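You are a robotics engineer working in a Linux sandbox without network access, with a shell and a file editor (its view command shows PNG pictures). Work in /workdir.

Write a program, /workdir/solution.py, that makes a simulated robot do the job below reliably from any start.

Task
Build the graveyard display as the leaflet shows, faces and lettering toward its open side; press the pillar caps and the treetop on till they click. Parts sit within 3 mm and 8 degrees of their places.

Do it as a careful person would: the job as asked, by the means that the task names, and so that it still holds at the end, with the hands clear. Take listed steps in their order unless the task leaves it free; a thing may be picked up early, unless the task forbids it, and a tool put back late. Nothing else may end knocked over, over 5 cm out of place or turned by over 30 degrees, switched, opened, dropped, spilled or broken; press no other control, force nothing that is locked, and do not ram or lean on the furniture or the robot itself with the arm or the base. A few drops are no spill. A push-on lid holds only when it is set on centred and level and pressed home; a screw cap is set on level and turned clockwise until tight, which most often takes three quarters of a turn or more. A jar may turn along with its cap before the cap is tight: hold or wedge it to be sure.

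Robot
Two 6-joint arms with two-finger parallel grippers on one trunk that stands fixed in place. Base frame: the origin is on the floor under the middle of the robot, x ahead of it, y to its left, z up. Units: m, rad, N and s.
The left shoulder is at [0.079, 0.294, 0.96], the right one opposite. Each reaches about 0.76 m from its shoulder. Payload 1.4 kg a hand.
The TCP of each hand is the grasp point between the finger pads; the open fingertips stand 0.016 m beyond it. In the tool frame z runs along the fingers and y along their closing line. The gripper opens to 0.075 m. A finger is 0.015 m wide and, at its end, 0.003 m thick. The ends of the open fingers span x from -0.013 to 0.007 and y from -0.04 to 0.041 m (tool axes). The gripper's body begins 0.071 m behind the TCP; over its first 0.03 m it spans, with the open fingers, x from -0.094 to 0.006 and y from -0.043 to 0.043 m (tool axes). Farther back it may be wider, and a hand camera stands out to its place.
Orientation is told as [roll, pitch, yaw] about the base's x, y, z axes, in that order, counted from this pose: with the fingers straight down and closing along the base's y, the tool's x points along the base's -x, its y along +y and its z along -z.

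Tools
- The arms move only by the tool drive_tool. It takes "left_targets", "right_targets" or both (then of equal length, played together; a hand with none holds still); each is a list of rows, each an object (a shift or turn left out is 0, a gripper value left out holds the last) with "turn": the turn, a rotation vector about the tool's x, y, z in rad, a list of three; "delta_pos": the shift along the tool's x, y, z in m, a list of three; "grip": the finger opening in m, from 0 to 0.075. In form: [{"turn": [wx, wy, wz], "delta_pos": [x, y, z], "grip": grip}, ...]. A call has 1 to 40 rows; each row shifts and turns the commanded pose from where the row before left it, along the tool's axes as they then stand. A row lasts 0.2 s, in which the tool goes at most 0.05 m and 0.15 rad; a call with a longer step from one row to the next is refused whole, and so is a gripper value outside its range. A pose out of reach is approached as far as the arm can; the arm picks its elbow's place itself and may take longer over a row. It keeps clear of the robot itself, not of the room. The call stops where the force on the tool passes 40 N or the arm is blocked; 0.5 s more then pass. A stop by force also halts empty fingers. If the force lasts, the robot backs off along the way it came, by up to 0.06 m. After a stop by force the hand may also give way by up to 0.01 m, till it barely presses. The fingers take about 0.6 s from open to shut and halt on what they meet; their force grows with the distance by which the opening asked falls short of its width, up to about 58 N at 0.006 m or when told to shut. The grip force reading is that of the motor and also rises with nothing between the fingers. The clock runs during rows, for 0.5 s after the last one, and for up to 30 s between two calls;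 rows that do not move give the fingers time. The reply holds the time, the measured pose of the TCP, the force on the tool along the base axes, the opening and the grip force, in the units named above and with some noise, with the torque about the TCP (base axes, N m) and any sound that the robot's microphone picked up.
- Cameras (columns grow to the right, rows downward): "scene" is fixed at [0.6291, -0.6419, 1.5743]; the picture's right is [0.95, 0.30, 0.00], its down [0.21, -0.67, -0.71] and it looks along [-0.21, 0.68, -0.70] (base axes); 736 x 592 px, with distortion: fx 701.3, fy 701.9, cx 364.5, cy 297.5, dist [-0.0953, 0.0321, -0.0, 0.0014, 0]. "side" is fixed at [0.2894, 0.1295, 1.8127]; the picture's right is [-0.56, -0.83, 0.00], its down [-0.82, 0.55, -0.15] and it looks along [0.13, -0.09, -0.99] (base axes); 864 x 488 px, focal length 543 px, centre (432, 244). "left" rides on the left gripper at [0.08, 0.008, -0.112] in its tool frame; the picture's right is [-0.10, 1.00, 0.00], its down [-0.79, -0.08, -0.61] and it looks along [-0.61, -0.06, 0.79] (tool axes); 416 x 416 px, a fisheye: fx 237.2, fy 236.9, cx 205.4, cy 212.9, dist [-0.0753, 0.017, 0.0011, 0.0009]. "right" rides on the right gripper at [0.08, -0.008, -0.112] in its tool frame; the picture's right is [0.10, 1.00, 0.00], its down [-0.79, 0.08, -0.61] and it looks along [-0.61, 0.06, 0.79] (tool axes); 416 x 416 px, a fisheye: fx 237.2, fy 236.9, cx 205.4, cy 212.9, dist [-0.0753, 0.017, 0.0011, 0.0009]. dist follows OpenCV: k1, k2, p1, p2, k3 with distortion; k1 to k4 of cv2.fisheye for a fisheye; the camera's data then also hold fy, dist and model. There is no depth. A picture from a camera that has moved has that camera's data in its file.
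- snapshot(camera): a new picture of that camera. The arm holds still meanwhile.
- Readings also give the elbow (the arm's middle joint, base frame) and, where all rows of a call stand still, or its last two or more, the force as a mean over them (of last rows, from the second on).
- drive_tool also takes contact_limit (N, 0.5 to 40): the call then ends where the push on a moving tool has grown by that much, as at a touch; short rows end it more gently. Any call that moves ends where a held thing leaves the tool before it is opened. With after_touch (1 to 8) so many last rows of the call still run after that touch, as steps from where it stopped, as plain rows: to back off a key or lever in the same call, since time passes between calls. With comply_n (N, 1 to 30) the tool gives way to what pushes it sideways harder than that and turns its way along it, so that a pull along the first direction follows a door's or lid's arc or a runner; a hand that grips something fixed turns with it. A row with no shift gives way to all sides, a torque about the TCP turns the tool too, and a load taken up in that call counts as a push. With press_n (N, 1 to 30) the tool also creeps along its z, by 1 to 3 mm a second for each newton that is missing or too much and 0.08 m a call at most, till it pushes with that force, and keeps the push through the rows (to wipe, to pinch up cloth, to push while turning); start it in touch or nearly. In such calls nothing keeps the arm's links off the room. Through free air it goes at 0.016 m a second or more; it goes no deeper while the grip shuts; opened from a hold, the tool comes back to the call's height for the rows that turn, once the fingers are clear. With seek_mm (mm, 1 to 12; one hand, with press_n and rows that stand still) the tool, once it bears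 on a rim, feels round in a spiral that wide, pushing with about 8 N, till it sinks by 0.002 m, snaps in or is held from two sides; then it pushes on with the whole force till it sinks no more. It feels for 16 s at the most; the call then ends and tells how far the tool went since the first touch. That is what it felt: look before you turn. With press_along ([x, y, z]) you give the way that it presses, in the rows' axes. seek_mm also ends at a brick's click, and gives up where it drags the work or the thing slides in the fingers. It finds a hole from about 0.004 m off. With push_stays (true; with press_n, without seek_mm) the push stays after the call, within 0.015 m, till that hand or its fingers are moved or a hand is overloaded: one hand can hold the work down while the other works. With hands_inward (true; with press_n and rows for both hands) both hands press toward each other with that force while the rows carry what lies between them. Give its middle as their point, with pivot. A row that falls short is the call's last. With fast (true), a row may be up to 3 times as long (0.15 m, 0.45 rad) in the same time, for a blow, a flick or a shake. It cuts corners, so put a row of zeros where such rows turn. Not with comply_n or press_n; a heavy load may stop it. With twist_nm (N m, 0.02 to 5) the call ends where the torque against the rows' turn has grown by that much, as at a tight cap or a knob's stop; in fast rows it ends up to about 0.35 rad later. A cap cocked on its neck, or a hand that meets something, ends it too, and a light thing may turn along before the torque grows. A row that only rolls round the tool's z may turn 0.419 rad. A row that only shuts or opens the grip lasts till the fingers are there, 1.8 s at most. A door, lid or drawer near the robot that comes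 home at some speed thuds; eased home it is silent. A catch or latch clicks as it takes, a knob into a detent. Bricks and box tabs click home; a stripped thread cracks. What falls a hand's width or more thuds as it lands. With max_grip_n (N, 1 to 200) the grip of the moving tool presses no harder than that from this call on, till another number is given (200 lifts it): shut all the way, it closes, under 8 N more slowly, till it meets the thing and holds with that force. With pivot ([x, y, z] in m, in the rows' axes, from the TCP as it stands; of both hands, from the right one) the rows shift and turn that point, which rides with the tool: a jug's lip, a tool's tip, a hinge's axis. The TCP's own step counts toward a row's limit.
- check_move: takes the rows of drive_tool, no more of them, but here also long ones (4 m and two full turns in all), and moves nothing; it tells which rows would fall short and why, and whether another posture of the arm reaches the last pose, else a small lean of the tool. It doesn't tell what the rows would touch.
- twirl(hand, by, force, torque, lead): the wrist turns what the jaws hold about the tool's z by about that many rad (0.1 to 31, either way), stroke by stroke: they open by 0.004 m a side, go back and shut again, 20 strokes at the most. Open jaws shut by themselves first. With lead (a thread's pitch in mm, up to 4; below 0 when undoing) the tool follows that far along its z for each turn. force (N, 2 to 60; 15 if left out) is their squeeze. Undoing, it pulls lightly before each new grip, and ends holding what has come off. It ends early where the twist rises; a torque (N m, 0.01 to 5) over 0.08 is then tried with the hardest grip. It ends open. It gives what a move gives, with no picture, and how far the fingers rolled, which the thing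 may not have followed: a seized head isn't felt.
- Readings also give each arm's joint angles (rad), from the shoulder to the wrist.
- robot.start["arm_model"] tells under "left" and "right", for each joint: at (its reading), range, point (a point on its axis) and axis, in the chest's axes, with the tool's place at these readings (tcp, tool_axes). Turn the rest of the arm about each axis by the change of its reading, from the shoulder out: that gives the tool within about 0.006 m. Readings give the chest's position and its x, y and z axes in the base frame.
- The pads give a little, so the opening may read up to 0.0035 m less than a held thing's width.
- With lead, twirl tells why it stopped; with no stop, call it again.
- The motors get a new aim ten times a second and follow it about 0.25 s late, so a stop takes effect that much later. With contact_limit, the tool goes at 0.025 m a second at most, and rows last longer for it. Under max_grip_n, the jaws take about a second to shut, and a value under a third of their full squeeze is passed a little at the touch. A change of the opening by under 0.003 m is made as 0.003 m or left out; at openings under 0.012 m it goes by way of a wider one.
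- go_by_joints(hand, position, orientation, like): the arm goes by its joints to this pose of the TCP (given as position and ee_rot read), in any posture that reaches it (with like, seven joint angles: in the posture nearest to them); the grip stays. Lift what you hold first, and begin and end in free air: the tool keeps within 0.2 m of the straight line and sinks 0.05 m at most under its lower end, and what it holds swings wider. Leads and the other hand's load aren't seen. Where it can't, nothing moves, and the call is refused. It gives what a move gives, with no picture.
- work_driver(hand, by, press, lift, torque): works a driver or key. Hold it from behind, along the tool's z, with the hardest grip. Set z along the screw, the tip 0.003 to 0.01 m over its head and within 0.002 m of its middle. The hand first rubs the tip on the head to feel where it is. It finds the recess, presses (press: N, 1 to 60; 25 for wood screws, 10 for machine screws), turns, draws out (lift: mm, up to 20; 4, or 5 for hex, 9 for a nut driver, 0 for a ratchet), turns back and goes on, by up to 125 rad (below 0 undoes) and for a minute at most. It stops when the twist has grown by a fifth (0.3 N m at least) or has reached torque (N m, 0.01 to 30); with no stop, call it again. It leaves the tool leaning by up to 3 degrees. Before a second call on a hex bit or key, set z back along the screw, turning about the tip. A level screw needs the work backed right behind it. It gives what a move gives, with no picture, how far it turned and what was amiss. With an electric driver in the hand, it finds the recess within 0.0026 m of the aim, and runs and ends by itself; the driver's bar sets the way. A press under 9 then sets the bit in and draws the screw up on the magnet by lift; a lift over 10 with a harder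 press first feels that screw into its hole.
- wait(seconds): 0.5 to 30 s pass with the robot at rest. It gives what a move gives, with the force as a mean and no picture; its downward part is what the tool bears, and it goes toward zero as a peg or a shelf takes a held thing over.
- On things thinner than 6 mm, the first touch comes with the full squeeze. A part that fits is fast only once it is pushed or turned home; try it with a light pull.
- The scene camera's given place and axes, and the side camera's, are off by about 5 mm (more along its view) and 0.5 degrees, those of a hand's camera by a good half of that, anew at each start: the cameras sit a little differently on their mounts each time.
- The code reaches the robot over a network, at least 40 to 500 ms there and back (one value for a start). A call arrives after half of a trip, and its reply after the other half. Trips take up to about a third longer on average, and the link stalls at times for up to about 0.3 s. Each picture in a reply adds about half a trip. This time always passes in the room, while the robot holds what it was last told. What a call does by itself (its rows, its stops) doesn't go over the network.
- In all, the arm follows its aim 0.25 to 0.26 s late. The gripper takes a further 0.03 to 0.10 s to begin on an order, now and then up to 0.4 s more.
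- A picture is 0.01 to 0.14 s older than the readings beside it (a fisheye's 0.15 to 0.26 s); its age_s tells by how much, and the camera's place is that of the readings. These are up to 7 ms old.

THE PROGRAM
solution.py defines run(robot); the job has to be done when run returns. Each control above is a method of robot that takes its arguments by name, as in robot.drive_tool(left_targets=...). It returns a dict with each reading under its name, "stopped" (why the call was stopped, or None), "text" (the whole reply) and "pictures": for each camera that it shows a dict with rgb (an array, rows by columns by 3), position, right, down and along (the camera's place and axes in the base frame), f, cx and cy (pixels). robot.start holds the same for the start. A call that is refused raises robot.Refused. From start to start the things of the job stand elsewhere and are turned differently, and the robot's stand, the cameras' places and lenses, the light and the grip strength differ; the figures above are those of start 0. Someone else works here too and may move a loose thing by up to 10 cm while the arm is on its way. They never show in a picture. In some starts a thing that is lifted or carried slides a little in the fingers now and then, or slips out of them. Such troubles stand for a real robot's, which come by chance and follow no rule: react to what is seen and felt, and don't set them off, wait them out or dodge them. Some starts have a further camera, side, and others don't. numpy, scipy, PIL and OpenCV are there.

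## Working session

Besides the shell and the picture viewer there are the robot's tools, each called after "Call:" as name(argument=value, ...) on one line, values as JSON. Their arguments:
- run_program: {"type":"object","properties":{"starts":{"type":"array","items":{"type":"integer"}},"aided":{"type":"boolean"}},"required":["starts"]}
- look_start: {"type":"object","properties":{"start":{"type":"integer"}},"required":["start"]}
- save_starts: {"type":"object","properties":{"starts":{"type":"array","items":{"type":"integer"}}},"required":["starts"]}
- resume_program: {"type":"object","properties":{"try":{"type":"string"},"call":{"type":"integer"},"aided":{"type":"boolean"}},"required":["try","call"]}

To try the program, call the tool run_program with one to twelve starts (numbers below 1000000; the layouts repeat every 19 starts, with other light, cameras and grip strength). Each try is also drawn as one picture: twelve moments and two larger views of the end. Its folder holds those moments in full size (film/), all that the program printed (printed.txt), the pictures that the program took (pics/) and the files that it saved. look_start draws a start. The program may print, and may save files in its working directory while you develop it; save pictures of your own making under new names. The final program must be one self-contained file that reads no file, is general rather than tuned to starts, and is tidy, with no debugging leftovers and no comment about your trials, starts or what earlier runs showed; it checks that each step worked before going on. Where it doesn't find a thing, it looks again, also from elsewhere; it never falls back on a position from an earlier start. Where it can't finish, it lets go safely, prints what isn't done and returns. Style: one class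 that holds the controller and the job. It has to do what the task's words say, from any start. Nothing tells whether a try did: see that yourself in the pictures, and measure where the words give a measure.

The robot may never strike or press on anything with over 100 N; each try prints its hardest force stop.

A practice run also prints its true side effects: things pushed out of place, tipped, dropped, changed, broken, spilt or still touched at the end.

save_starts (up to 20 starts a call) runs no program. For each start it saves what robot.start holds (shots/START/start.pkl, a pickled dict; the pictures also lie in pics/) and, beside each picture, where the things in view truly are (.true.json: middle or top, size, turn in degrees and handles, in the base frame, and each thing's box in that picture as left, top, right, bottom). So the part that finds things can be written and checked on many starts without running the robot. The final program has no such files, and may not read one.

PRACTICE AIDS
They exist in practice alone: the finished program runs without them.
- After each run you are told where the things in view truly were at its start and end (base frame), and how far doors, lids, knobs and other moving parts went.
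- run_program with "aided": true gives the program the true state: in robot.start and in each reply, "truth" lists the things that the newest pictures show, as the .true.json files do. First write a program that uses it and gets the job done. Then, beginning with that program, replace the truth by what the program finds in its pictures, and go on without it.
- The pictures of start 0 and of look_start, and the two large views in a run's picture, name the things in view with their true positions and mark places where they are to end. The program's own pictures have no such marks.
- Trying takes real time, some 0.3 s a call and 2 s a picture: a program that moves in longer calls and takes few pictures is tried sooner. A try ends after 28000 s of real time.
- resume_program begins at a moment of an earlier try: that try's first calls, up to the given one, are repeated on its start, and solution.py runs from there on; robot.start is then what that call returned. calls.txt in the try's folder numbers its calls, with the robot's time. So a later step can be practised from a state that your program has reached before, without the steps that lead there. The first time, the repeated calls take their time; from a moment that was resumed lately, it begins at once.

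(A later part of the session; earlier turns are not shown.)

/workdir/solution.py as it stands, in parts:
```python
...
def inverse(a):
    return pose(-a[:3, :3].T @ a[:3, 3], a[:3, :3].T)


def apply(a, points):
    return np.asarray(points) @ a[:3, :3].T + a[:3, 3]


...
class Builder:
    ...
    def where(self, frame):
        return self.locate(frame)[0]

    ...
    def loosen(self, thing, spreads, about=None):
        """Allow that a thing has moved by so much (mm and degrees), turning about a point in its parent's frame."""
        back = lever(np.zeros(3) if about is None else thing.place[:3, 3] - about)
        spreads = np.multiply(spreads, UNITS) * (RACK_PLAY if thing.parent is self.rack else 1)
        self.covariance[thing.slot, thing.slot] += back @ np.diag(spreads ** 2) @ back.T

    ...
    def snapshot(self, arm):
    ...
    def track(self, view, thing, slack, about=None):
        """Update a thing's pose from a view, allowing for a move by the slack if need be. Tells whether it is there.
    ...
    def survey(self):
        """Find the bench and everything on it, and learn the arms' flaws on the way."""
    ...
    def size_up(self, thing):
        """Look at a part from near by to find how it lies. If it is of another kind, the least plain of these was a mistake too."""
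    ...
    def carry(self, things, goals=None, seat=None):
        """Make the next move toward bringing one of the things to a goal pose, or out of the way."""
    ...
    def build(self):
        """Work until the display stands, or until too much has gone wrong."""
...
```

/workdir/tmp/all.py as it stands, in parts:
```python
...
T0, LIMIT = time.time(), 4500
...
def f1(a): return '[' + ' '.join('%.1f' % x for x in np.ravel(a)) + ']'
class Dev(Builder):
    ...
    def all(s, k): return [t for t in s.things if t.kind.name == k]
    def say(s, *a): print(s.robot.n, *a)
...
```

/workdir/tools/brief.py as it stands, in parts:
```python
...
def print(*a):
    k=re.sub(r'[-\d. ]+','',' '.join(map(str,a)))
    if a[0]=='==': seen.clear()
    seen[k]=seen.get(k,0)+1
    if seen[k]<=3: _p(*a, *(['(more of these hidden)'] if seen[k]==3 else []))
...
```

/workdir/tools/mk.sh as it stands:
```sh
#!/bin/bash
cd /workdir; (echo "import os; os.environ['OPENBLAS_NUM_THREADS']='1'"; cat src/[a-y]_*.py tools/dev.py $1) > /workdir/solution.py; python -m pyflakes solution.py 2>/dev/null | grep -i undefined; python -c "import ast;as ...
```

```bash
cd /workdir && sed -n 196,314p src/g_plan.py; sed -n 1,100p tools/dev.py | cut -c1-210
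```

```text
        return stations

    def plan(self, things, goals=None, seat=None, ignored=()):
        """The first move of the cheapest way to bring one of the things to a goal pose or else to any free spot."""
        moves = []
        for indirect, odd, enough in ((False, False, 7), (True, False, 14), (True, True, 0)):
            for thing in things:
                if odd and thing.parent in self.arms:
                    continue
                grasps = self.odd_grasps(thing) if odd else self.grasps_for(thing)
                stops = self.stopovers(thing, grasps, self.obstacles([thing])) if indirect or goals is None else []
                ends = stops if goals is None else [self.make_station(grasps, goal, seat=seat) for goal in goals]
                move = ends and self.cheapest(grasps, self.source_station(thing, grasps), stops * indirect, ends,
                                              self.obstacles([thing, *ignored]))
                if move:
                    move.thing = thing
                    moves.append(move)
            if min((move.cost for move in moves), default=np.inf) < enough + 7 * (goals is None):
                break
        return min(moves, key=lambda move: move.cost + 6 * self.may_spring(move), default=None)

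    def may_spring(self, move):
        """Whether a move pulls a fence out of the rack at such a slant that it may spring against one behind it."""
        thing = move.thing
        return thing.parent is self.rack and abs(move.grasp[1, 2]) > np.sin(SLOT_LEAN) and any(
            other.parent is self.rack and not other.lost and other.place[1, 3] > thing.place[1, 3] + 0.02 for other in self.parts)

    def make_room(self, things, goals, seat):
        """A move that takes a loose part out of the way of the hand that is to fetch one of the things."""
        ends = np.array([self.where(things[0])] + ([self.seat_pose(seat)] if seat else []))[:, :3, 3]
        loose = [thing for thing in self.parts if not thing.lost and thing not in [*things, *self.seated.values()]]
        loose.sort(key=lambda thing: np.linalg.norm(ends - self.where(thing)[:3, 3], axis=1).min())
        for count in (1, 2, 4, 8):
            move = self.plan(things, goals, seat, loose[:count])
            if move:
                postures = self.strain(move.arm, approaches(np.array([self.stance(move.thing) @ move.grasp, move.tool]), move.lift))[0]
                blockers = [thing for thing in loose[:count] if self.room_for(move.arm, postures.reshape(-1, 6), move.opening, [
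                    make_obstacle(thing.kind.bulk, self.where(thing))]).min() < 2 * MM]
                self.reserved += [self.arm_obstacle(move.arm, posture, move.opening, 0.01) for posture in postures[0]]
                return self.plan(blockers) if blockers else move
        return None

    def any_way_down(self, thing):
        """A move that lays a held thing on the table in whatever attitude leaves it least far to fall."""
        arm, obstacles, count, moves = thing.parent, self.obstacles([thing]), 6000, []
        tools, gaps = np.tile(np.eye(4), (count, 1, 1)), np.full(count, arm.gap + OPENING)
        tools[:, :3, :3] = Rotation.random(count, random_state=self.chance).as_matrix()
        places = tools @ thing.place
        lowest = np.minimum((places[:, 2, :3] @ thing.shape.corners.T).min(1) + places[:, 2, 3], lowest_of_hand(tools, gaps) - 2 * MM)
        middles = places[:, :3] @ np.r_[thing.shape.middle, 1]
        for x, y in self.free_spots(thing, obstacles):
            tools[:, :3, 3] = np.c_[x - middles[:, 0], y - middles[:, 1], TABLE - lowest]
            postures, strain = self.strain(arm, approaches(tools, STAND_OFF))
            costs = strain.max(0) + 200 * (middles[:, 2] - lowest) + 2 * tools[:, 2, 2]
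            for k in np.argsort(costs)[:30]:
                if np.isfinite(costs[k]) and self.room_for(arm, postures[:, k], gaps[0], obstacles).min() > 2 * MM:
                    moves.append(Record(arm=arm, thing=thing, cost=costs[k], seat=None, tool=tools[k].copy(), width=arm.gap,
                                        held=inverse(thing.place)))
        return min(moves, key=lambda move: move.cost, default=None)

    def raking(self, thing):
        """A move that slides a part nearer, or into the open, with the shut fingertips hooked behind one of its sides."""
        place, obstacles, chance, count, moves = self.where(thing), self.obstacles([thing]), self.chance, 600, []
        points, middle = apply(place, thing.kind.points), apply(place, thing.shape.middle)
        own, tools = [make_obstacle(thing.kind.bulk, place)], np.tile(np.eye(4), (count, 1, 1))
        for arm, side in product(self.arms, [side for side in np.vstack([place.T[:3, :3], -place.T[:3, :3]]) if abs(side[2]) < 0.7]):
            outward, spoke = (middle - arm.root.place[:3, 3]) * [1, 1, 0], side * np.max((points - middle) @ side)
            shift = -RAKE * side * [1, 1, 0] / norm(side[:2])
            depth = apply(inverse(self.where(self.rack)), middle + shift)[1]
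            if depth < -0.22:
                continue
            angles = chance.uniform((-0.8, -1.1, -np.pi), (0.8, 0, np.pi), (count, 3)) + X * np.arctan2(outward[1], outward[0])
            tools[:, :3, :3] = Rotation.from_euler("ZYZ", angles).as_matrix() @ DOWNWARD
            tools[:, :3, 3] = middle + spoke - 8 * MM * shift / RAKE - tools[:, :3, :3] @ FINGERTIPS
            tools[:, 2, 3] += np.abs(tools[:, 2, :2]) @ (5.5 * MM, 2.7 * MM) - MM
            postures, strain = self.strain(arm, np.concatenate([approaches(tools, STAND_OFF), [pose(shift + Z * 2 * MM) @ tools]]))
            blocked = -clearance((points + Z * 2 * MM + np.outer([0.3, 1], shift)[:, None]).transpose(2, 0, 1), np.zeros(len(points)),
                                 obstacles, 0.005).sum()
            roomy = clearance((middle + shift)[:, None, None], np.zeros(1), obstacles, 0.05)[0]
            costs = (0.3 * strain.max(0) + 60 * (norm(outward + shift) + max(depth, 0) - roomy) + 300 * blocked
                     + chance.exponential(0.2 * thing.failures))
            costs[lowest_of_hand(tools, np.zeros(count)) < TABLE] = np.inf
            for k in np.argsort(costs)[:100]:
                if np.isfinite(costs[k]) and self.room_for(arm, postures[:1, k], 0, own)[0] > 1.5 * MM:
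                    if self.room_for(arm, postures[:, k], 0, obstacles).min() > 0.5 * MM:
                        moves.append(Record(arm=arm, grasp=inverse(place) @ shifted(tools[k], Z * 4 * MM), opening=0, shift=shift,
                                            cost=costs[k]))
                        break
        return min(moves, key=lambda move: move.cost, default=None)

    def cheapest(self, grasps, source, stops, ends, obstacles):
        for _ in range(60):
            layers = [(ends, np.zeros(len(ends)))]
            onward = [np.min([end.best for end in ends], 0)]
            for _ in range(3 if stops else 0):
                layers.append((stops, np.array([((stop.settles or stop).best + onward[-1]).min() + 2 for stop in stops])))
                onward.append(np.min([stop.best + value for stop, value in zip(*layers[-1])], 0))
            totals = [(source.best + cost).min() for cost in onward]
            if not np.isfinite(min(totals)):
                return None
            station, moves, sure = source, [], True
            for level in range(int(np.argmin(totals)), -1, -1):
                index, family = np.unravel_index((station.best + onward[level]).argmin(), station.best.shape)
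                stations, values = layers[level]
                target = stations[np.argmin([other.best[index, family] for other in stations] + values)]
                taking, putting = (s.costs[index, family].argmin() for s in (station, target))
                move = make_move(self.arms[index], grasps, family, taking)
                move.cost, move.lift, move.seat = min(totals), station.rise, target.seat
                move.tool = target.place @ grasps.tools[family, putting]
                moves.append(move)
                for one, variant, beyond in ((station, taking, onward[level]), (target, putting, station.best)):
                    if not one.checked[index, family, variant]:
                        sure = False
                        self.check_station(one, grasps, index, beyond[index], obstacles)
                station = target.settles or target
            if sure:
                return moves[0]
        return None



# ======================= dev harness
import pickle, os, time, resource
np.set_printoptions(precision=2, suppress=True, linewidth=200)
T0, LIMIT = time.time(), 4500
D6 = np.array([1e3] * 3 + [1 / DEG] * 3)
def extra(r): return [l for l in r['text'].split('\n') if not (l.startswith(('left_', 'right_', 'chest', 't:', 'drive_tool t', 'wait t', 'go_by_joints t', 'stops so far')) or 'joints allow' in l)]
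def show(im, s=4, g=0.7):
    im = (255 * (np.clip(im, 0, 255) / 255.) ** g).astype(np.uint8)[::-1, ::-1, ::-1]
    return cv2.resize(im, None, fx=s, fy=s, interpolation=cv2.INTER_CUBIC if s >= 1 else cv2.INTER_AREA)
def trio(v, c, s=3):
    b = c.box; return np.hstack([show(v.image[b[1]:b[3], b[0]:b[2]], s), show(c.painting, s), show(128 + 3 * c.error * v.usable[b[1]:b[3], b[0]:b[2], None], s, 1)])
class Tap:
    def __init__(s, robot): s.r = robot; s.start = robot.start; s.Refused = robot.Refused; s.n = 0; s.truth = robot.start.get('truth'); s.t = 0; s.pic = None
    def __getattr__(s, name):
        f = getattr(s.r, name)
        def g(**k):
            r = f(**k); s.n += 1; s.t = r.get('t', s.t)
            if r.get('truth'): s.truth = r['truth']
            if name == 'snapshot': s.pic = r['pictures'][k['camera']]
            return r
        return g
NAMES = {'plinth': 'plinth', 'yellow': 'yellow pumpkin', 'orange': 'orange pumpkin', 'mound': 'mound', 'cross': 'cross', 'headstone': 'headstone', 'doll': 'doll', 'ghost': 'ghost', 'trunk': 'trunk', 'pillar': '
def truths(T):
    T = T['things'] if isinstance(T, dict) else T
    return [([v for k, v in NAMES.items() if k in t['name']][0], pose([*t['centre'][:2], t['centre'][2] - t['size'][2] / 2], rot_z(t['yaw'] * DEG))) for t in T]
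MIDS = {'yellow pumpkin': (0, 0, .012), 'orange pumpkin': (0, 0, .0145), 'doll': (0, -.0025, .0225), 'ghost': (0, 0, .0195)}
def f1(a): return '[' + ' '.join('%.1f' % x for x in np.ravel(a)) + ']'
class Dev(Builder):
    pics = True
    def __init__(s, robot): Builder.__init__(s, Tap(robot))
    def follow(s, arm, path, rest=0, free=True, **o):
        a0, c0 = arm.angles.copy(), arm.command.copy(); s.sent = []
        r = Builder.follow(s, arm, path, rest, free, **o)
        with open('moves.pkl', 'ab') as f: pickle.dump(dict(n=s.robot.n, side=arm.side, a0=a0, c0=c0, path=np.array(path), sent=np.array(s.sent), a1=arm.angles.copy(), c1=arm.command.copy(), rest=rest, free=fre
        s.sent = []
        return r
    def send(s, arm, commands, grip=None, **o): s.sent = getattr(s, 'sent', []) + list(commands); return Builder.send(s, arm, commands, grip, **o)
    def put(s, k, T, sp): t = [t for t in s.all(k) if t.lost][0]; s.reset(t, None, T, sp); t.faced = True; return t
    def from_truth(s):
        for k, T in truths(s.robot.truth):
            T[2, 3] = TABLE + (.004 if k in ('fence', 'cross', 'trunk') else 0)
            if k == 'doll': T = T @ pose((0, .0025, 0))
            s.put(k, T, [2, 2, .1, .06, .06, 1] if k != 'plinth' else [1, 1, .01, .01, .01, .6])
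        f = s.all('fence'); P = np.mean([t.place for t in f], 0); P = pose([*P[:2, 3], TABLE], f[0].place[:3, :3] @ rot_z(np.pi * (f[0].place[1, 0] > 0))); s.put('rack', P, [2, 2, .1, .06, .06, 1])
        s.put('stand', P @ pose((.3885, .003, 0)), [2, 2, .1, .06, .06, 1]); s.put('leaflet', P @ pose((.19, .105, 0)), [1] * 6)
    def all(s, k): return [t for t in s.things if t.kind.name == k]
    def say(s, *a): print(s.robot.n, *a)
    def bearing(s, arm, p): d = np.asarray(p)[:2] - arm_root(arm.side)[:2, 3]; return np.arctan2(d[1], d[0])

    def note(s, what, *a):
        if what == 'track':
            v, t, f = a
            s.say(' ', t.kind.name, f'q{f.misfit:.2f} s{f.surprise:.1f} b{f.backing:.2f}' if f else 'none', s.err(t), *(['held', f1(t.place[:3, 3] * 1e3)] if t is v.arm.held else []))
            if f and s.pics: b = f.copy.box; cv2.imwrite(f'{s.robot.n:03d}_{t.kind.name.split()[0]}.png', trio(v, f.copy, min(3, 300 / max(b[2] - b[0], b[3] - b[1]))))
        elif what == 'reply':
            e = extra(a[0])
            if e or a[0]['stopped']: s.say('  !', a[0]['stopped'], e)
        elif what == 'lag':
            if a[1] > 25: s.say('  lag', f1(a[0] * 1e3), 's%.0f' % a[1])
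        elif what == 'opinion': s.say('  opinion', a[0].kind.name, f'q{a[1].misfit:.2f} s{a[1].surprise:.1f} b{a[1].backing:.2f}', f1(a[2]))
        elif what == 'gap': s.say('GAP', a[0].kind.name, f1(s.where(a[0])[:3, 3] * 1e3), f'{a[1]:.0f}/{a[2]:.0f}')
        elif what == 'landed': s.say('  landed', f1(a[0] * D6), f1(a[1].force))
        elif what == 'grip': s.say(f'  grip {a[0].gap*1e3:.1f} of {a[1].width*1e3:.1f}, {a[0].squeeze} N')
        elif what in ('try', 'down', 'hover'): s.say(' ', what, f1(a[0] * 1e3 - [0, 0, a[2].depth * 1e3 * (what != 'down')]), 'aside', f1(a[1][:2] * 1e3), 'F', a[3].force[2])
        elif what == 'placed':
            d = difference(s.relate(s.plinth, a[0])[0], a[1].place) * D6; d[5] = wrap(d[5], 360 / a[0].kind.turns); s.say('PLACED', a[1].name, f1(d), *a[2:])
        elif what == 'found': s.say('FOUND', a[0].kind.name, f1(s.where(a[0])[:3, 3] * 1e3), 'up', f1(s.where(a[0])[2, :3]), 'yaw %.0f' % (yaw_of(s.where(a[0])) / DEG), f1(a[1]), s.err(a[0]))
        elif what == 'sized':
            t, gs, vs = a; gs = sorted(gs, key=lambda g: g.cost); out = []
            s.say('KINDS', t.kind.name, {k: round(min(g.cost for g in gs if g.kind.name == k)) for k in dict.fromkeys(g.kind.name for g in gs)}); gs = [g for g in gs if g.kind is t.kind]
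            for g in gs:
                if all(norm(g.place[:3, 2] - o.place[:3, 2]) > .5 or t.kind.turns == 1 and norm(g.place[:3, 0] - o.place[:3, 0]) > .9 for o in out): out.append(g)
            s.say('SIZED', t.kind.name, len(vs), 'views', len(gs), 'was %.0f' % (lean_of(s.where(t)) / DEG), ' | '.join('%.0f@%.0f c%.0f%s' % (lean_of(g.place) / DEG, np.arctan2(g.place[1, 2], g.place[0, 2]) / 
            T = s.robot.truth; T = T['things'] if isinstance(T, dict) else T or []; c = apply(gs[0].place, t.shape.middle)
            T = sorted([x for x in T if t.kind.name.split()[0] in x['name']], key=lambda x: norm(x['centre'] - c))
            if T: s.say('SIZEDTRUE', t.kind.name, 'tilt', T[0].get('tilt'), 'yaw', T[0]['yaw'], 'mine %.0f' % (yaw_of(gs[0].place) / DEG), f1((c - T[0]['centre']) * 1e3))
            ims = []
            for v in vs:
                b = Record(shape=t.shape, place=inverse(v.pose) @ gs[0].place); b.prior = (b.place, np.linalg.inv(np.diag((np.array([2, 2, 2, .1, .1, .1]) * UNITS) ** 2))); b.roughness = lambda p: model_spread(
                u = to_pixels(v.lens, apply(b.place, t.shape.middle)).astype(int); r = int(t.shape.radius * 237 / norm(b.place[:3, 3])) + 6
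                box = (max(u[0] - r, 0), max(u[1] - r, 0), min(u[0] + r, 416), min(u[1] + r, 416)); c = match(v, [b] + s.backdrop(v, box, [t]), box, [1, 0, 0])
                ims.append(np.vstack([cv2.resize(show(x, 1), (130, 130), interpolation=cv2.INTER_CUBIC) for x in (v.image[box[1]:box[3], box[0]:box[2]], c.painting)]))
            cv2.imwrite(f'sized_{s.robot.n:04d}_{t.kind.name.split()[0]}.png', np.hstack(ims + [0 * ims[0]] * (3 - len(ims))))
            pickle.dump([(v.arm.name, v.pose, v.image.astype(np.uint8), v.hand.place, v.usable, v.from_rack) for v in vs], open(f'sized_{s.robot.n:04d}.pkl', 'wb'))
        elif what == 'plan':
            t, name, m = a
            s.say(f'PLAN t{s.robot.t:.0f} cpu{time.process_time():.0f}', name + ('' if t.kind.name in name else ':' + t.kind.name), f1(s.where(t)[:2, 3] * 1e3), *([m.arm.name, f'cost {m.cost:.1f} DUMP {f1(m.too
        elif what == 'keep':
            s.keep(a[0])
            if time.time() - T0 > LIMIT: raise KeyboardInterrupt
        elif what == 'trouble': s.say('TROUBLE', a[0] if type(a[0]) is RuntimeError else 'BUG ' + __import__('traceback').format_exc(-4))
        else: s.say(what.upper() if what in ('trouble', 'drag', 'faced', 'audit') else '  ' + what, *[f1(x) if isinstance(x, np.ndarray) else '%.2f' % x if isinstance(x, float) else x for x in a])
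    def err(s, t):
        T = s.robot.truth; T = T['things'] if isinstance(T, dict) else T or []
        C = [np.array(x['centre']) for x in T if t.kind.name.split()[0] in x['name']]; P = [np.array(x['centre']) for x in T if 'plinth' in x['name']]
        if P: s.true_plinth = P[0]
        if not C or not hasattr(s, 'true_plinth') or t is s.plinth: return ''
        c = apply(s.where(t), MIDS.get(t.kind.name, t.shape.middle)) - apply(s.where(s.plinth), [0, 0, .0135]) + s.true_plinth + [0, 0, .0005]
```

```bash
cd /workdir && grep -n "def find_again" -A16 src/*.py | cut -c1-190; grep -n "def track(" -A32 src/*.py | cut -c1-190; cat > tmp/e70.py <<'E'
class Far(Dev):
    def approach(s,arm,tool):
        ok=Dev.approach(s,arm,tool); t=s.busy
        if t.kind.name=='pillar':
            rel=inverse(s.where(arm))@s.where(t); v=s.snapshot(arm); cv2.imwrite(f'land_{s.robot.n:03d}.png',v.image[::-1,::-1,::-1].astype(np.uint8))
            s.say('LAND gap %.1f'%(arm.gap*1e3),'top in tool',f1(apply(rel,Z*.0535)*1e3),'up',f1(rel[:3,2]*10),'x',f1(rel[:3,0]*10))
            s.loosen(t,(2,2,.1,.1,.1,3)); f=s.track(v,t); rel=inverse(s.where(arm))@s.where(t)
            s.say('LAND then','top in tool',f1(apply(rel,Z*.0535)*1e3),'up',f1(rel[:3,2]*10),'x',f1(rel[:3,0]*10))
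        return ok
    def note(s,what,*a):
        Dev.note(s,what,*a)
        if what=='grip':
            v=s.snapshot(a[0]); cv2.imwrite(f'grip_{s.robot.n:03d}.png',v.image[::-1,::-1,::-1].astype(np.uint8))
    def step(s):
        s.busy,s.reserved=None,[]
        if not s.surveyed: s.survey(); return True
        far=[t for t in s.all('pillar') if not t.lost and s.where(t)[0,3]>.7]
        if not far or far[0].failures>1: return False
        if not far[0].sized and far[0].parent is None: s.size_up(far[0]); return True
        s.carry(far); return True
def run(robot):
    import traceback
    pickle.dump({c: robot.start['pictures'][c] for c in ('left', 'right')}, open('lenses.pkl', 'wb'))
    s=Far(robot); s.pics=False
    try: s.build()
    except BaseException: print(traceback.format_exc(-3))
    s.say('END t',s.robot.t,'cpu %.0f'%time.process_time(),'real %.0f'%(time.time()-T0))
    print('\n'*3000)
E
tools/mk.sh tmp/e70.py
```

```text
src/f_find.py:424:    def find_again(self, view, thing, slack):
src/f_find.py-425-        """Track a thing that the view must show, unless something is in the way."""
src/f_find.py-426-        if thing.lost or not (self.screened(view, thing) or self.track(view, thing, slack)):
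src/f_find.py-427-            self.mirages.append((thing.kind, apply(self.where(thing), thing.shape.middle)))
src/f_find.py-428-            self.lose(thing)
src/f_find.py-429-            raise RuntimeError(f"the {thing.kind.name} is not where it was")
src/f_find.py-430-
src/e_core.py:384:    def track(self, view, thing, slack, about=None):
src/e_core.py-385-        """Update a thing's pose from a view, allowing for a move by the slack if need be. Tells whether it is there.
src/e_core.py-386-
src/e_core.py-387-        A held thing keeps its pose if the slack only leads the fit astray."""
src/e_core.py-388-        view.pose = self.where(view.arm.camera)
src/e_core.py-389-        expect(view, self.scene(view, [thing] if thing in self.parts and thing.parent is None else self.parts + [thing]))
src/e_core.py-390-        found = first = self.fit(view, thing)
src/e_core.py-391-        known = self.covariance.copy()
src/e_core.py-392-        amiss = found and (found.misfit > 0.8 or found.surprise > 4.5 or found.backing < -0.1)
src/e_core.py-393-        if amiss or found and thing in self.parts and found.backing < 0.25 * thing.kind.vivid:
src/e_core.py-394-            self.loosen(thing, slack, about)
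src/e_core.py-395-            found = self.fit(view, thing)
src/e_core.py-396-            if not amiss and not (found and found.backing > first.backing + 0.15):
src/e_core.py-397-                found, self.covariance = first, known.copy()
src/e_core.py-398-        if found and found.surprise > 5.5 and np.any(slack):
src/e_core.py-399-            self.loosen(thing, np.multiply(slack, found.surprise / 2), about)
src/e_core.py-400-            found = self.fit(view, thing)
src/e_core.py-401-        self.note("track", view, thing, found)
src/e_core.py-402-        if thing is view.arm.held and first and first.misfit < 0.6 and (not found or found.misfit > first.misfit + 0.12):
src/e_core.py-403-            self.covariance = known
src/e_core.py-404-            return True
src/e_core.py-405-        riders = sum(other.parent is thing for other in self.parts)
src/e_core.py-406-        if not found or found.backing < -0.1 or found.misfit > (0.9 if found.surprise < 5.5 else 0.3 + 0.01 * riders):
src/e_core.py-407-            self.covariance = known
src/e_core.py-408-            return False
src/e_core.py-409-        self.unsettle(view.arm, found)
src/e_core.py-410-        self.fuse([found])
src/e_core.py-411-        view.pose = self.where(view.arm.camera)
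src/e_core.py-412-        return True
src/e_core.py-413-
src/e_core.py-414-    def in_sight(self, view, thing):
src/e_core.py-415-        """How many pixels of a thing the view should show, as last expected."""
src/e_core.py-416-        return 0 if thing.lost else support([view], thing.kind.dots, self.where(thing)[None])[1, 0]
```

```bash
cd /workdir && sed -i 's/f=s.track(v,t);/f=s.track(v,t,(6,6,2,3,3,10));/' tmp/e70.py && tools/mk.sh tmp/e70.py; python -c "print([s for s in range(408,2000) if s%19==9][:14])"
```

```text
[408, 427, 446, 465, 484, 503, 522, 541, 560, 579, 598, 617, 636, 655]
```

Call:
run_program(starts=[408,2004,2023,2042,2061,2080,2099,2118,2137,2156])

```text
start 408: the program ran to its end; ended at 158 s after 57 calls; force stops 0; side effects: none; picture: runs/101_start408/film.png
truly, at the start (base frame, m): display plinth middle [0.615, 0.004, 0.753], turned -85.0 degrees; stone pillar middle [0.442, 0.208, 0.772], turned 154.0 degrees; stone pillar middle [0.534, 0.183, 0.772], turned 24.0 degrees; stone pillar middle [0.804, 0.235, 0.772], turned 28.0 degrees; stone pillar middle [0.491, 0.225, 0.772], turned -103.0 degrees; fence panel middle [0.685, 0.205, 0.766], turned -90.0 degrees; fence panel middle [0.647, 0.205, 0.766], turned -90.0 degrees; fence panel middle [0.609, 0.205, 0.766], turned -90.0 degrees; headstone middle [0.492, 0.065, 0.767], turned -175.0 degrees; stone cross middle [0.65, -0.191, 0.773], turned -90.0 degrees; tree trunk middle [0.65, -0.245, 0.78], turned -90.0 degrees; moss mound middle [0.531, -0.196, 0.753], turned -41.0 degrees; orange model pumpkin middle [0.438, -0.261, 0.755], turned -95.0 degrees; yellow model pumpkin middle [0.439, -0.032, 0.752], turned -13.0 degrees; model ghost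 middle [0.493, -0.012, 0.76], turned 170.0 degrees; tiny doll middle [0.569, -0.251, 0.762], turned -30.0 degrees
truly, at the end (base frame, m): display plinth middle [0.615, 0.004, 0.753], turned -85.0 degrees; stone pillar middle [0.442, 0.208, 0.772], turned 154.0 degrees; stone pillar middle [0.534, 0.183, 0.772], turned 24.0 degrees; stone pillar middle [0.439, 0.117, 0.749], turned -21.0 degrees; stone pillar middle [0.491, 0.225, 0.772], turned -103.0 degrees; fence panel middle [0.685, 0.205, 0.766], turned -90.0 degrees; fence panel middle [0.647, 0.205, 0.766], turned -90.0 degrees; fence panel middle [0.609, 0.205, 0.766], turned -90.0 degrees; headstone middle [0.492, 0.065, 0.767], turned -175.0 degrees; stone cross middle [0.65, -0.191, 0.773], turned -90.0 degrees; tree trunk middle [0.65, -0.245, 0.78], turned -90.0 degrees; moss mound middle [0.531, -0.196, 0.753], turned -41.0 degrees; orange model pumpkin middle [0.438, -0.261, 0.755], turned -95.0 degrees; yellow model pumpkin middle [0.439, -0.032, 0.752], turned -13.0 degrees; model ghost middle [0.493, -0.012, 0.76], turned 170.0 degrees; tiny doll middle [0.569, -0.251, 0.762], turned -30.0 degrees

start 2004: the program ran to its end; ended at 186 s after 58 calls; force stops 0; side effects: none; picture: runs/101_start2004/film.png
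truly, at the start (base frame, m): display plinth middle [0.615, 0.004, 0.753], turned -85.0 degrees; stone pillar middle [0.442, 0.208, 0.772], turned 154.0 degrees; stone pillar middle [0.534, 0.183, 0.772], turned 24.0 degrees; stone pillar middle [0.804, 0.235, 0.772], turned 28.0 degrees; stone pillar middle [0.491, 0.225, 0.772], turned -103.0 degrees; fence panel middle [0.685, 0.205, 0.766], turned -90.0 degrees; fence panel middle [0.647, 0.205, 0.766], turned -90.0 degrees; fence panel middle [0.609, 0.205, 0.766], turned -90.0 degrees; headstone middle [0.492, 0.065, 0.767], turned -175.0 degrees; stone cross middle [0.65, -0.191, 0.773], turned -90.0 degrees; tree trunk middle [0.65, -0.245, 0.78], turned -90.0 degrees; moss mound middle [0.531, -0.196, 0.753], turned -41.0 degrees; orange model pumpkin middle [0.438, -0.261, 0.755], turned -95.0 degrees; yellow model pumpkin middle [0.439, -0.032, 0.752], turned -13.0 degrees; model ghost middle [0.493, -0.012, 0.76], turned 170.0 degrees; tiny doll middle [0.569, -0.251, 0.762], turned -30.0 degrees
truly, at the end (base frame, m): display plinth middle [0.615, 0.004, 0.753], turned -85.0 degrees; stone pillar middle [0.442, 0.208, 0.772], turned 154.0 degrees; stone pillar middle [0.534, 0.183, 0.772], turned 24.0 degrees; stone pillar middle [0.533, 0.127, 0.772], turned 60.0 degrees; stone pillar middle [0.491, 0.225, 0.772], turned -103.0 degrees; fence panel middle [0.685, 0.205, 0.766], turned -90.0 degrees; fence panel middle [0.647, 0.205, 0.766], turned -90.0 degrees; fence panel middle [0.609, 0.205, 0.766], turned -90.0 degrees; headstone middle [0.492, 0.065, 0.767], turned -175.0 degrees; stone cross middle [0.65, -0.191, 0.773], turned -90.0 degrees; tree trunk middle [0.65, -0.245, 0.78],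 turned -90.0 degrees; moss mound middle [0.531, -0.196, 0.753], turned -41.0 degrees; orange model pumpkin middle [0.438, -0.261, 0.755], turned -95.0 degrees; yellow model pumpkin middle [0.439, -0.032, 0.752], turned -13.0 degrees; model ghost middle [0.493, -0.012, 0.76], turned 170.0 degrees; tiny doll middle [0.569, -0.251, 0.762], turned -30.0 degrees

start 2023: the program ran to its end; ended at 165 s after 60 calls; force stops 0; side effects: none; picture: runs/101_start2023/film.png
truly, at the start (base frame, m): display plinth middle [0.615, 0.004, 0.753], turned -85.0 degrees; stone pillar middle [0.442, 0.208, 0.772], turned 154.0 degrees; stone pillar middle [0.534, 0.183, 0.772], turned 24.0 degrees; stone pillar middle [0.804, 0.235, 0.772], turned 28.0 degrees; stone pillar middle [0.491, 0.225, 0.772], turned -103.0 degrees; fence panel middle [0.685, 0.205, 0.766], turned -90.0 degrees; fence panel middle [0.647, 0.205, 0.766], turned -90.0 degrees; fence panel middle [0.609, 0.205, 0.766], turned -90.0 degrees; headstone middle [0.492, 0.065, 0.767], turned -175.0 degrees; stone cross middle [0.65, -0.191, 0.773], turned -90.0 degrees; tree trunk middle [0.65, -0.245, 0.78], turned -90.0 degrees; moss mound middle [0.531, -0.196, 0.753], turned -41.0 degrees; orange model pumpkin middle [0.438, -0.261, 0.755], turned -95.0 degrees; yellow model pumpkin middle [0.439, -0.032, 0.752], turned -13.0 degrees; model ghost middle [0.493, -0.012, 0.76], turned 170.0 degrees; tiny doll middle [0.569, -0.251, 0.762], turned -30.0 degrees
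truly, at the end (base frame, m): display plinth middle [0.615, 0.004, 0.753], turned -85.0 degrees; stone pillar middle [0.442, 0.208, 0.772], turned 154.0 degrees; stone pillar middle [0.534, 0.183, 0.772], turned 24.0 degrees; stone pillar middle [0.533, 0.128, 0.772], turned 61.0 degrees; stone pillar middle [0.491, 0.225, 0.772], turned -103.0 degrees; fence panel middle [0.685, 0.205, 0.766], turned -90.0 degrees; fence panel middle [0.647, 0.205, 0.766], turned -90.0 degrees; fence panel middle [0.609, 0.205, 0.766], turned -90.0 degrees; headstone middle [0.492, 0.065, 0.767], turned -175.0 degrees; stone cross middle [0.65, -0.191, 0.773], turned -90.0 degrees; tree trunk middle [0.65, -0.245, 0.78], turned -90.0 degrees; moss mound middle [0.531, -0.196, 0.753], turned -41.0 degrees; orange model pumpkin middle [0.438, -0.261, 0.755], turned -95.0 degrees; yellow model pumpkin middle [0.439, -0.032, 0.752], turned -13.0 degrees; model ghost middle [0.493, -0.012, 0.76], turned 170.0 degrees; tiny doll middle [0.569, -0.251, 0.762], turned -30.0 degrees

start 2042: the program ran to its end; ended at 186 s after 62 calls; force stops 0; side effects: none; picture: runs/101_start2042/film.png
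truly, at the start (base frame, m): display plinth middle [0.615, 0.004, 0.753], turned -85.0 degrees; stone pillar middle [0.442, 0.208, 0.772], turned 154.0 degrees; stone pillar middle [0.534, 0.183, 0.772], turned 24.0 degrees; stone pillar middle [0.804, 0.235, 0.772], turned 28.0 degrees; stone pillar middle [0.491, 0.225, 0.772], turned -103.0 degrees; fence panel middle [0.685, 0.205, 0.766], turned -90.0 degrees; fence panel middle [0.647, 0.205, 0.766], turned -90.0 degrees; fence panel middle [0.609, 0.205, 0.766], turned -90.0 degrees; headstone middle [0.492, 0.065, 0.767], turned -175.0 degrees; stone cross middle [0.65, -0.191, 0.773], turned -90.0 degrees; tree trunk middle [0.65, -0.245, 0.78], turned -90.0 degrees; moss mound middle [0.531, -0.196, 0.753], turned -41.0 degrees; orange model pumpkin middle [0.438, -0.261, 0.755], turned -95.0 degrees; yellow model pumpkin middle [0.439, -0.032, 0.752], turned -13.0 degrees; model ghost middle [0.493, -0.012, 0.76], turned 170.0 degrees; tiny doll middle [0.569, -0.251, 0.762], turned -30.0 degrees
truly, at the end (base frame, m): display plinth middle [0.615, 0.004, 0.753], turned -85.0 degrees; stone pillar middle [0.442, 0.208, 0.772], turned 154.0 degrees; stone pillar middle [0.534, 0.183, 0.772], turned 24.0 degrees; stone pillar middle [0.44, 0.115, 0.749], turned -32.0 degrees; stone pillar middle [0.491, 0.225, 0.772], turned -103.0 degrees; fence panel middle [0.685, 0.205, 0.766], turned -90.0 degrees; fence panel middle [0.647, 0.205, 0.766], turned -90.0 degrees; fence panel middle [0.609, 0.205, 0.766], turned -90.0 degrees; headstone middle [0.492, 0.065, 0.767], turned -175.0 degrees; stone cross middle [0.65, -0.191, 0.773], turned -90.0 degrees; tree trunk middle [0.65, -0.245, 0.78],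 turned -90.0 degrees; moss mound middle [0.531, -0.196, 0.753], turned -41.0 degrees; orange model pumpkin middle [0.438, -0.261, 0.755], turned -95.0 degrees; yellow model pumpkin middle [0.439, -0.032, 0.752], turned -13.0 degrees; model ghost middle [0.493, -0.012, 0.76], turned 170.0 degrees; tiny doll middle [0.569, -0.251, 0.762], turned -30.0 degrees

start 2061: the program ran to its end; ended at 149 s after 42 calls; force stops 0; side effects: none; picture: runs/101_start2061/film.png
truly, at the start (base frame, m): display plinth middle [0.615, 0.004, 0.753], turned -85.0 degrees; stone pillar middle [0.442, 0.208, 0.772], turned 154.0 degrees; stone pillar middle [0.534, 0.183, 0.772], turned 24.0 degrees; stone pillar middle [0.804, 0.235, 0.772], turned 28.0 degrees; stone pillar middle [0.491, 0.225, 0.772], turned -103.0 degrees; fence panel middle [0.685, 0.205, 0.766], turned -90.0 degrees; fence panel middle [0.647, 0.205, 0.766], turned -90.0 degrees; fence panel middle [0.609, 0.205, 0.766], turned -90.0 degrees; headstone middle [0.492, 0.065, 0.767], turned -175.0 degrees; stone cross middle [0.65, -0.191, 0.773], turned -90.0 degrees; tree trunk middle [0.65, -0.245, 0.78], turned -90.0 degrees; moss mound middle [0.531, -0.196, 0.753], turned -41.0 degrees; orange model pumpkin middle [0.438, -0.261, 0.755], turned -95.0 degrees; yellow model pumpkin middle [0.439, -0.032, 0.752], turned -13.0 degrees; model ghost middle [0.493, -0.012, 0.76], turned 170.0 degrees; tiny doll middle [0.569, -0.251, 0.762], turned -30.0 degrees
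truly, at the end (base frame, m): display plinth middle [0.615, 0.004, 0.753], turned -85.0 degrees; stone pillar middle [0.442, 0.208, 0.772], turned 154.0 degrees; stone pillar middle [0.534, 0.183, 0.772], turned 24.0 degrees; stone pillar middle [0.804, 0.235, 0.772], turned 28.0 degrees; stone pillar middle [0.491, 0.225, 0.772], turned -103.0 degrees; fence panel middle [0.685, 0.205, 0.766], turned -90.0 degrees; fence panel middle [0.647, 0.205, 0.766], turned -90.0 degrees; fence panel middle [0.609, 0.205, 0.766], turned -90.0 degrees; headstone middle [0.492, 0.065, 0.767], turned -175.0 degrees; stone cross middle [0.65, -0.191, 0.773], turned -90.0 degrees; tree trunk middle [0.65, -0.245, 0.78], turned -90.0 degrees; moss mound middle [0.531, -0.196, 0.753], turned -41.0 degrees; orange model pumpkin middle [0.438, -0.261, 0.755], turned -95.0 degrees; yellow model pumpkin middle [0.439, -0.032, 0.752], turned -13.0 degrees; model ghost middle [0.493, -0.012, 0.76], turned 170.0 degrees; tiny doll middle [0.569, -0.251, 0.762], turned -30.0 degrees

start 2080: the program ran to its end; ended at 192 s after 60 calls; force stops 0; side effects: none; picture: runs/101_start2080/film.png
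truly, at the start (base frame, m): display plinth middle [0.615, 0.004, 0.753], turned -85.0 degrees; stone pillar middle [0.442, 0.208, 0.772], turned 154.0 degrees; stone pillar middle [0.534, 0.183, 0.772], turned 24.0 degrees; stone pillar middle [0.804, 0.235, 0.772], turned 28.0 degrees; stone pillar middle [0.491, 0.225, 0.772], turned -103.0 degrees; fence panel middle [0.685, 0.205, 0.766], turned -90.0 degrees; fence panel middle [0.647, 0.205, 0.766], turned -90.0 degrees; fence panel middle [0.609, 0.205, 0.766], turned -90.0 degrees; headstone middle [0.492, 0.065, 0.767], turned -175.0 degrees; stone cross middle [0.65, -0.191, 0.773], turned -90.0 degrees; tree trunk middle [0.65, -0.245, 0.78], turned -90.0 degrees; moss mound middle [0.531, -0.196, 0.753], turned -41.0 degrees; orange model pumpkin middle [0.438, -0.261, 0.755], turned -95.0 degrees; yellow model pumpkin middle [0.439, -0.032, 0.752], turned -13.0 degrees; model ghost middle [0.493, -0.012, 0.76], turned 170.0 degrees; tiny doll middle [0.569, -0.251, 0.762], turned -30.0 degrees
truly, at the end (base frame, m): display plinth middle [0.615, 0.004, 0.753], turned -85.0 degrees; stone pillar middle [0.442, 0.208, 0.772], turned 154.0 degrees; stone pillar middle [0.534, 0.183, 0.772], turned 24.0 degrees; stone pillar middle [0.441, 0.116, 0.772], turned -29.0 degrees; stone pillar middle [0.491, 0.225, 0.772], turned -103.0 degrees; fence panel middle [0.685, 0.205, 0.766], turned -90.0 degrees; fence panel middle [0.647, 0.205, 0.766], turned -90.0 degrees; fence panel middle [0.609, 0.205, 0.766], turned -90.0 degrees; headstone middle [0.492, 0.065, 0.767], turned -175.0 degrees; stone cross middle [0.65, -0.191, 0.773], turned -90.0 degrees; tree trunk middle [0.65, -0.245, 0.78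], turned -90.0 degrees; moss mound middle [0.531, -0.196, 0.753], turned -41.0 degrees; orange model pumpkin middle [0.438, -0.261, 0.755], turned -95.0 degrees; yellow model pumpkin middle [0.439, -0.032, 0.752], turned -13.0 degrees; model ghost middle [0.493, -0.012, 0.76], turned 170.0 degrees; tiny doll middle [0.569, -0.251, 0.762], turned -30.0 degrees

start 2099: the program ran to its end; ended at 187 s after 65 calls; force stops 0; side effects: none; picture: runs/101_start2099/film.png
truly, at the start (base frame, m): display plinth middle [0.615, 0.004, 0.753], turned -85.0 degrees; stone pillar middle [0.442, 0.208, 0.772], turned 154.0 degrees; stone pillar middle [0.534, 0.183, 0.772], turned 24.0 degrees; stone pillar middle [0.804, 0.235, 0.772], turned 28.0 degrees; stone pillar middle [0.491, 0.225, 0.772], turned -103.0 degrees; fence panel middle [0.685, 0.205, 0.766], turned -90.0 degrees; fence panel middle [0.647, 0.205, 0.766], turned -90.0 degrees; fence panel middle [0.609, 0.205, 0.766], turned -90.0 degrees; headstone middle [0.492, 0.065, 0.767], turned -175.0 degrees; stone cross middle [0.65, -0.191, 0.773], turned -90.0 degrees; tree trunk middle [0.65, -0.245, 0.78], turned -90.0 degrees; moss mound middle [0.531, -0.196, 0.753], turned -41.0 degrees; orange model pumpkin middle [0.438, -0.261, 0.755], turned -95.0 degrees; yellow model pumpkin middle [0.439, -0.032, 0.752], turned -13.0 degrees; model ghost middle [0.493, -0.012, 0.76], turned 170.0 degrees; tiny doll middle [0.569, -0.251, 0.762], turned -30.0 degrees
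truly, at the end (base frame, m): display plinth middle [0.615, 0.004, 0.753], turned -85.0 degrees; stone pillar middle [0.442, 0.208, 0.772], turned 154.0 degrees; stone pillar middle [0.534, 0.183, 0.772], turned 24.0 degrees; stone pillar middle [0.442, 0.105, 0.772], turned -28.0 degrees; stone pillar middle [0.491, 0.225, 0.772], turned -103.0 degrees; fence panel middle [0.685, 0.205, 0.766], turned -90.0 degrees; fence panel middle [0.647, 0.205, 0.766], turned -90.0 degrees; fence panel middle [0.609, 0.205, 0.766], turned -90.0 degrees; headstone middle [0.492, 0.065, 0.767], turned -175.0 degrees; stone cross middle [0.65, -0.191, 0.773], turned -90.0 degrees; tree trunk middle [0.65, -0.245, 0.78], turned -90.0 degrees; moss mound middle [0.531, -0.196, 0.753], turned -41.0 degrees; orange model pumpkin middle [0.438, -0.261, 0.755], turned -95.0 degrees; yellow model pumpkin middle [0.439, -0.032, 0.752], turned -13.0 degrees; model ghost middle [0.493, -0.012, 0.76], turned 170.0 degrees; tiny doll middle [0.569, -0.251, 0.762], turned -30.0 degrees

start 2118: the program ran to its end; ended at 166 s after 51 calls; force stops 0; side effects: none; picture: runs/101_start2118/film.png
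truly, at the start (base frame, m): display plinth middle [0.615, 0.004, 0.753], turned -85.0 degrees; stone pillar middle [0.442, 0.208, 0.772], turned 154.0 degrees; stone pillar middle [0.534, 0.183, 0.772], turned 24.0 degrees; stone pillar middle [0.804, 0.235, 0.772], turned 28.0 degrees; stone pillar middle [0.491, 0.225, 0.772], turned -103.0 degrees; fence panel middle [0.685, 0.205, 0.766], turned -90.0 degrees; fence panel middle [0.647, 0.205, 0.766], turned -90.0 degrees; fence panel middle [0.609, 0.205, 0.766], turned -90.0 degrees; headstone middle [0.492, 0.065, 0.767], turned -175.0 degrees; stone cross middle [0.65, -0.191, 0.773], turned -90.0 degrees; tree trunk middle [0.65, -0.245, 0.78], turned -90.0 degrees; moss mound middle [0.531, -0.196, 0.753], turned -41.0 degrees; orange model pumpkin middle [0.438, -0.261, 0.755], turned -95.0 degrees; yellow model pumpkin middle [0.439, -0.032, 0.752], turned -13.0 degrees; model ghost middle [0.493, -0.012, 0.76], turned 170.0 degrees; tiny doll middle [0.569, -0.251, 0.762], turned -30.0 degrees
truly, at the end (base frame, m): display plinth middle [0.615, 0.004, 0.753], turned -85.0 degrees; stone pillar middle [0.442, 0.208, 0.772], turned 154.0 degrees; stone pillar middle [0.534, 0.183, 0.772], turned 24.0 degrees; stone pillar middle [0.804, 0.235, 0.772], turned 28.0 degrees; stone pillar middle [0.491, 0.225, 0.772], turned -103.0 degrees; fence panel middle [0.685, 0.205, 0.766], turned -90.0 degrees; fence panel middle [0.647, 0.205, 0.766], turned -90.0 degrees; fence panel middle [0.609, 0.205, 0.766], turned -90.0 degrees; headstone middle [0.492, 0.065, 0.767], turned -175.0 degrees; stone cross middle [0.65, -0.191, 0.773], turned -90.0 degrees; tree trunk middle [0.65, -0.245, 0.78],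 turned -90.0 degrees; moss mound middle [0.531, -0.196, 0.753], turned -41.0 degrees; orange model pumpkin middle [0.438, -0.261, 0.755], turned -95.0 degrees; yellow model pumpkin middle [0.439, -0.032, 0.752], turned -13.0 degrees; model ghost middle [0.493, -0.012, 0.76], turned 170.0 degrees; tiny doll middle [0.569, -0.251, 0.762], turned -30.0 degrees

start 2137: the program ran to its end; ended at 191 s after 63 calls; force stops 0; side effects: none; picture: runs/101_start2137/film.png
truly, at the start (base frame, m): display plinth middle [0.615, 0.004, 0.753], turned -85.0 degrees; stone pillar middle [0.442, 0.208, 0.772], turned 154.0 degrees; stone pillar middle [0.534, 0.183, 0.772], turned 24.0 degrees; stone pillar middle [0.804, 0.235, 0.772], turned 28.0 degrees; stone pillar middle [0.491, 0.225, 0.772], turned -103.0 degrees; fence panel middle [0.685, 0.205, 0.766], turned -90.0 degrees; fence panel middle [0.647, 0.205, 0.766], turned -90.0 degrees; fence panel middle [0.609, 0.205, 0.766], turned -90.0 degrees; headstone middle [0.492, 0.065, 0.767], turned -175.0 degrees; stone cross middle [0.65, -0.191, 0.773], turned -90.0 degrees; tree trunk middle [0.65, -0.245, 0.78], turned -90.0 degrees; moss mound middle [0.531, -0.196, 0.753], turned -41.0 degrees; orange model pumpkin middle [0.438, -0.261, 0.755], turned -95.0 degrees; yellow model pumpkin middle [0.439, -0.032, 0.752], turned -13.0 degrees; model ghost middle [0.493, -0.012, 0.76], turned 170.0 degrees; tiny doll middle [0.569, -0.251, 0.762], turned -30.0 degrees
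truly, at the end (base frame, m): display plinth middle [0.615, 0.004, 0.753], turned -85.0 degrees; stone pillar middle [0.442, 0.208, 0.772], turned 154.0 degrees; stone pillar middle [0.534, 0.183, 0.772], turned 24.0 degrees; stone pillar middle [0.531, 0.123, 0.772], turned 61.0 degrees; stone pillar middle [0.491, 0.225, 0.772], turned -103.0 degrees; fence panel middle [0.685, 0.205, 0.766], turned -90.0 degrees; fence panel middle [0.647, 0.205, 0.766], turned -90.0 degrees; fence panel middle [0.609, 0.205, 0.766], turned -90.0 degrees; headstone middle [0.492, 0.065, 0.767], turned -175.0 degrees; stone cross middle [0.65, -0.191, 0.773], turned -90.0 degrees; tree trunk middle [0.65, -0.245, 0.78], turned -90.0 degrees; moss mound middle [0.531, -0.196, 0.753], turned -41.0 degrees; orange model pumpkin middle [0.438, -0.261, 0.755], turned -95.0 degrees; yellow model pumpkin middle [0.439, -0.032, 0.752], turned -13.0 degrees; model ghost middle [0.493, -0.012, 0.76], turned 170.0 degrees; tiny doll middle [0.569, -0.251, 0.762], turned -30.0 degrees

start 2156: the program ran to its end; ended at 194 s after 59 calls; force stops 0; side effects: none; picture: runs/101_start2156/film.png
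truly, at the start (base frame, m): display plinth middle [0.615, 0.004, 0.753], turned -85.0 degrees; stone pillar middle [0.442, 0.208, 0.772], turned 154.0 degrees; stone pillar middle [0.534, 0.183, 0.772], turned 24.0 degrees; stone pillar middle [0.804, 0.235, 0.772], turned 28.0 degrees; stone pillar middle [0.491, 0.225, 0.772], turned -103.0 degrees; fence panel middle [0.685, 0.205, 0.766], turned -90.0 degrees; fence panel middle [0.647, 0.205, 0.766], turned -90.0 degrees; fence panel middle [0.609, 0.205, 0.766], turned -90.0 degrees; headstone middle [0.492, 0.065, 0.767], turned -175.0 degrees; stone cross middle [0.65, -0.191, 0.773], turned -90.0 degrees; tree trunk middle [0.65, -0.245, 0.78], turned -90.0 degrees; moss mound middle [0.531, -0.196, 0.753], turned -41.0 degrees; orange model pumpkin middle [0.438, -0.261, 0.755], turned -95.0 degrees; yellow model pumpkin middle [0.439, -0.032, 0.752], turned -13.0 degrees; model ghost middle [0.493, -0.012, 0.76], turned 170.0 degrees; tiny doll middle [0.569, -0.251, 0.762], turned -30.0 degrees
truly, at the end (base frame, m): display plinth middle [0.615, 0.004, 0.753], turned -85.0 degrees; stone pillar middle [0.442, 0.208, 0.772], turned 154.0 degrees; stone pillar middle [0.534, 0.183, 0.772], turned 24.0 degrees; stone pillar middle [0.436, 0.12, 0.749], turned -39.0 degrees; stone pillar middle [0.491, 0.225, 0.772], turned -103.0 degrees; fence panel middle [0.685, 0.205, 0.766], turned -90.0 degrees; fence panel middle [0.647, 0.205, 0.766], turned -90.0 degrees; fence panel middle [0.609, 0.205, 0.766], turned -90.0 degrees; headstone middle [0.492, 0.065, 0.767], turned -175.0 degrees; stone cross middle [0.65, -0.191, 0.773], turned -90.0 degrees; tree trunk middle [0.65, -0.245, 0.78],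 turned -90.0 degrees; moss mound middle [0.531, -0.196, 0.753], turned -41.0 degrees; orange model pumpkin middle [0.438, -0.261, 0.755], turned -95.0 degrees; yellow model pumpkin middle [0.439, -0.032, 0.752], turned -13.0 degrees; model ghost middle [0.493, -0.012, 0.76], turned 170.0 degrees; tiny doll middle [0.569, -0.251, 0.762], turned -30.0 degrees
```

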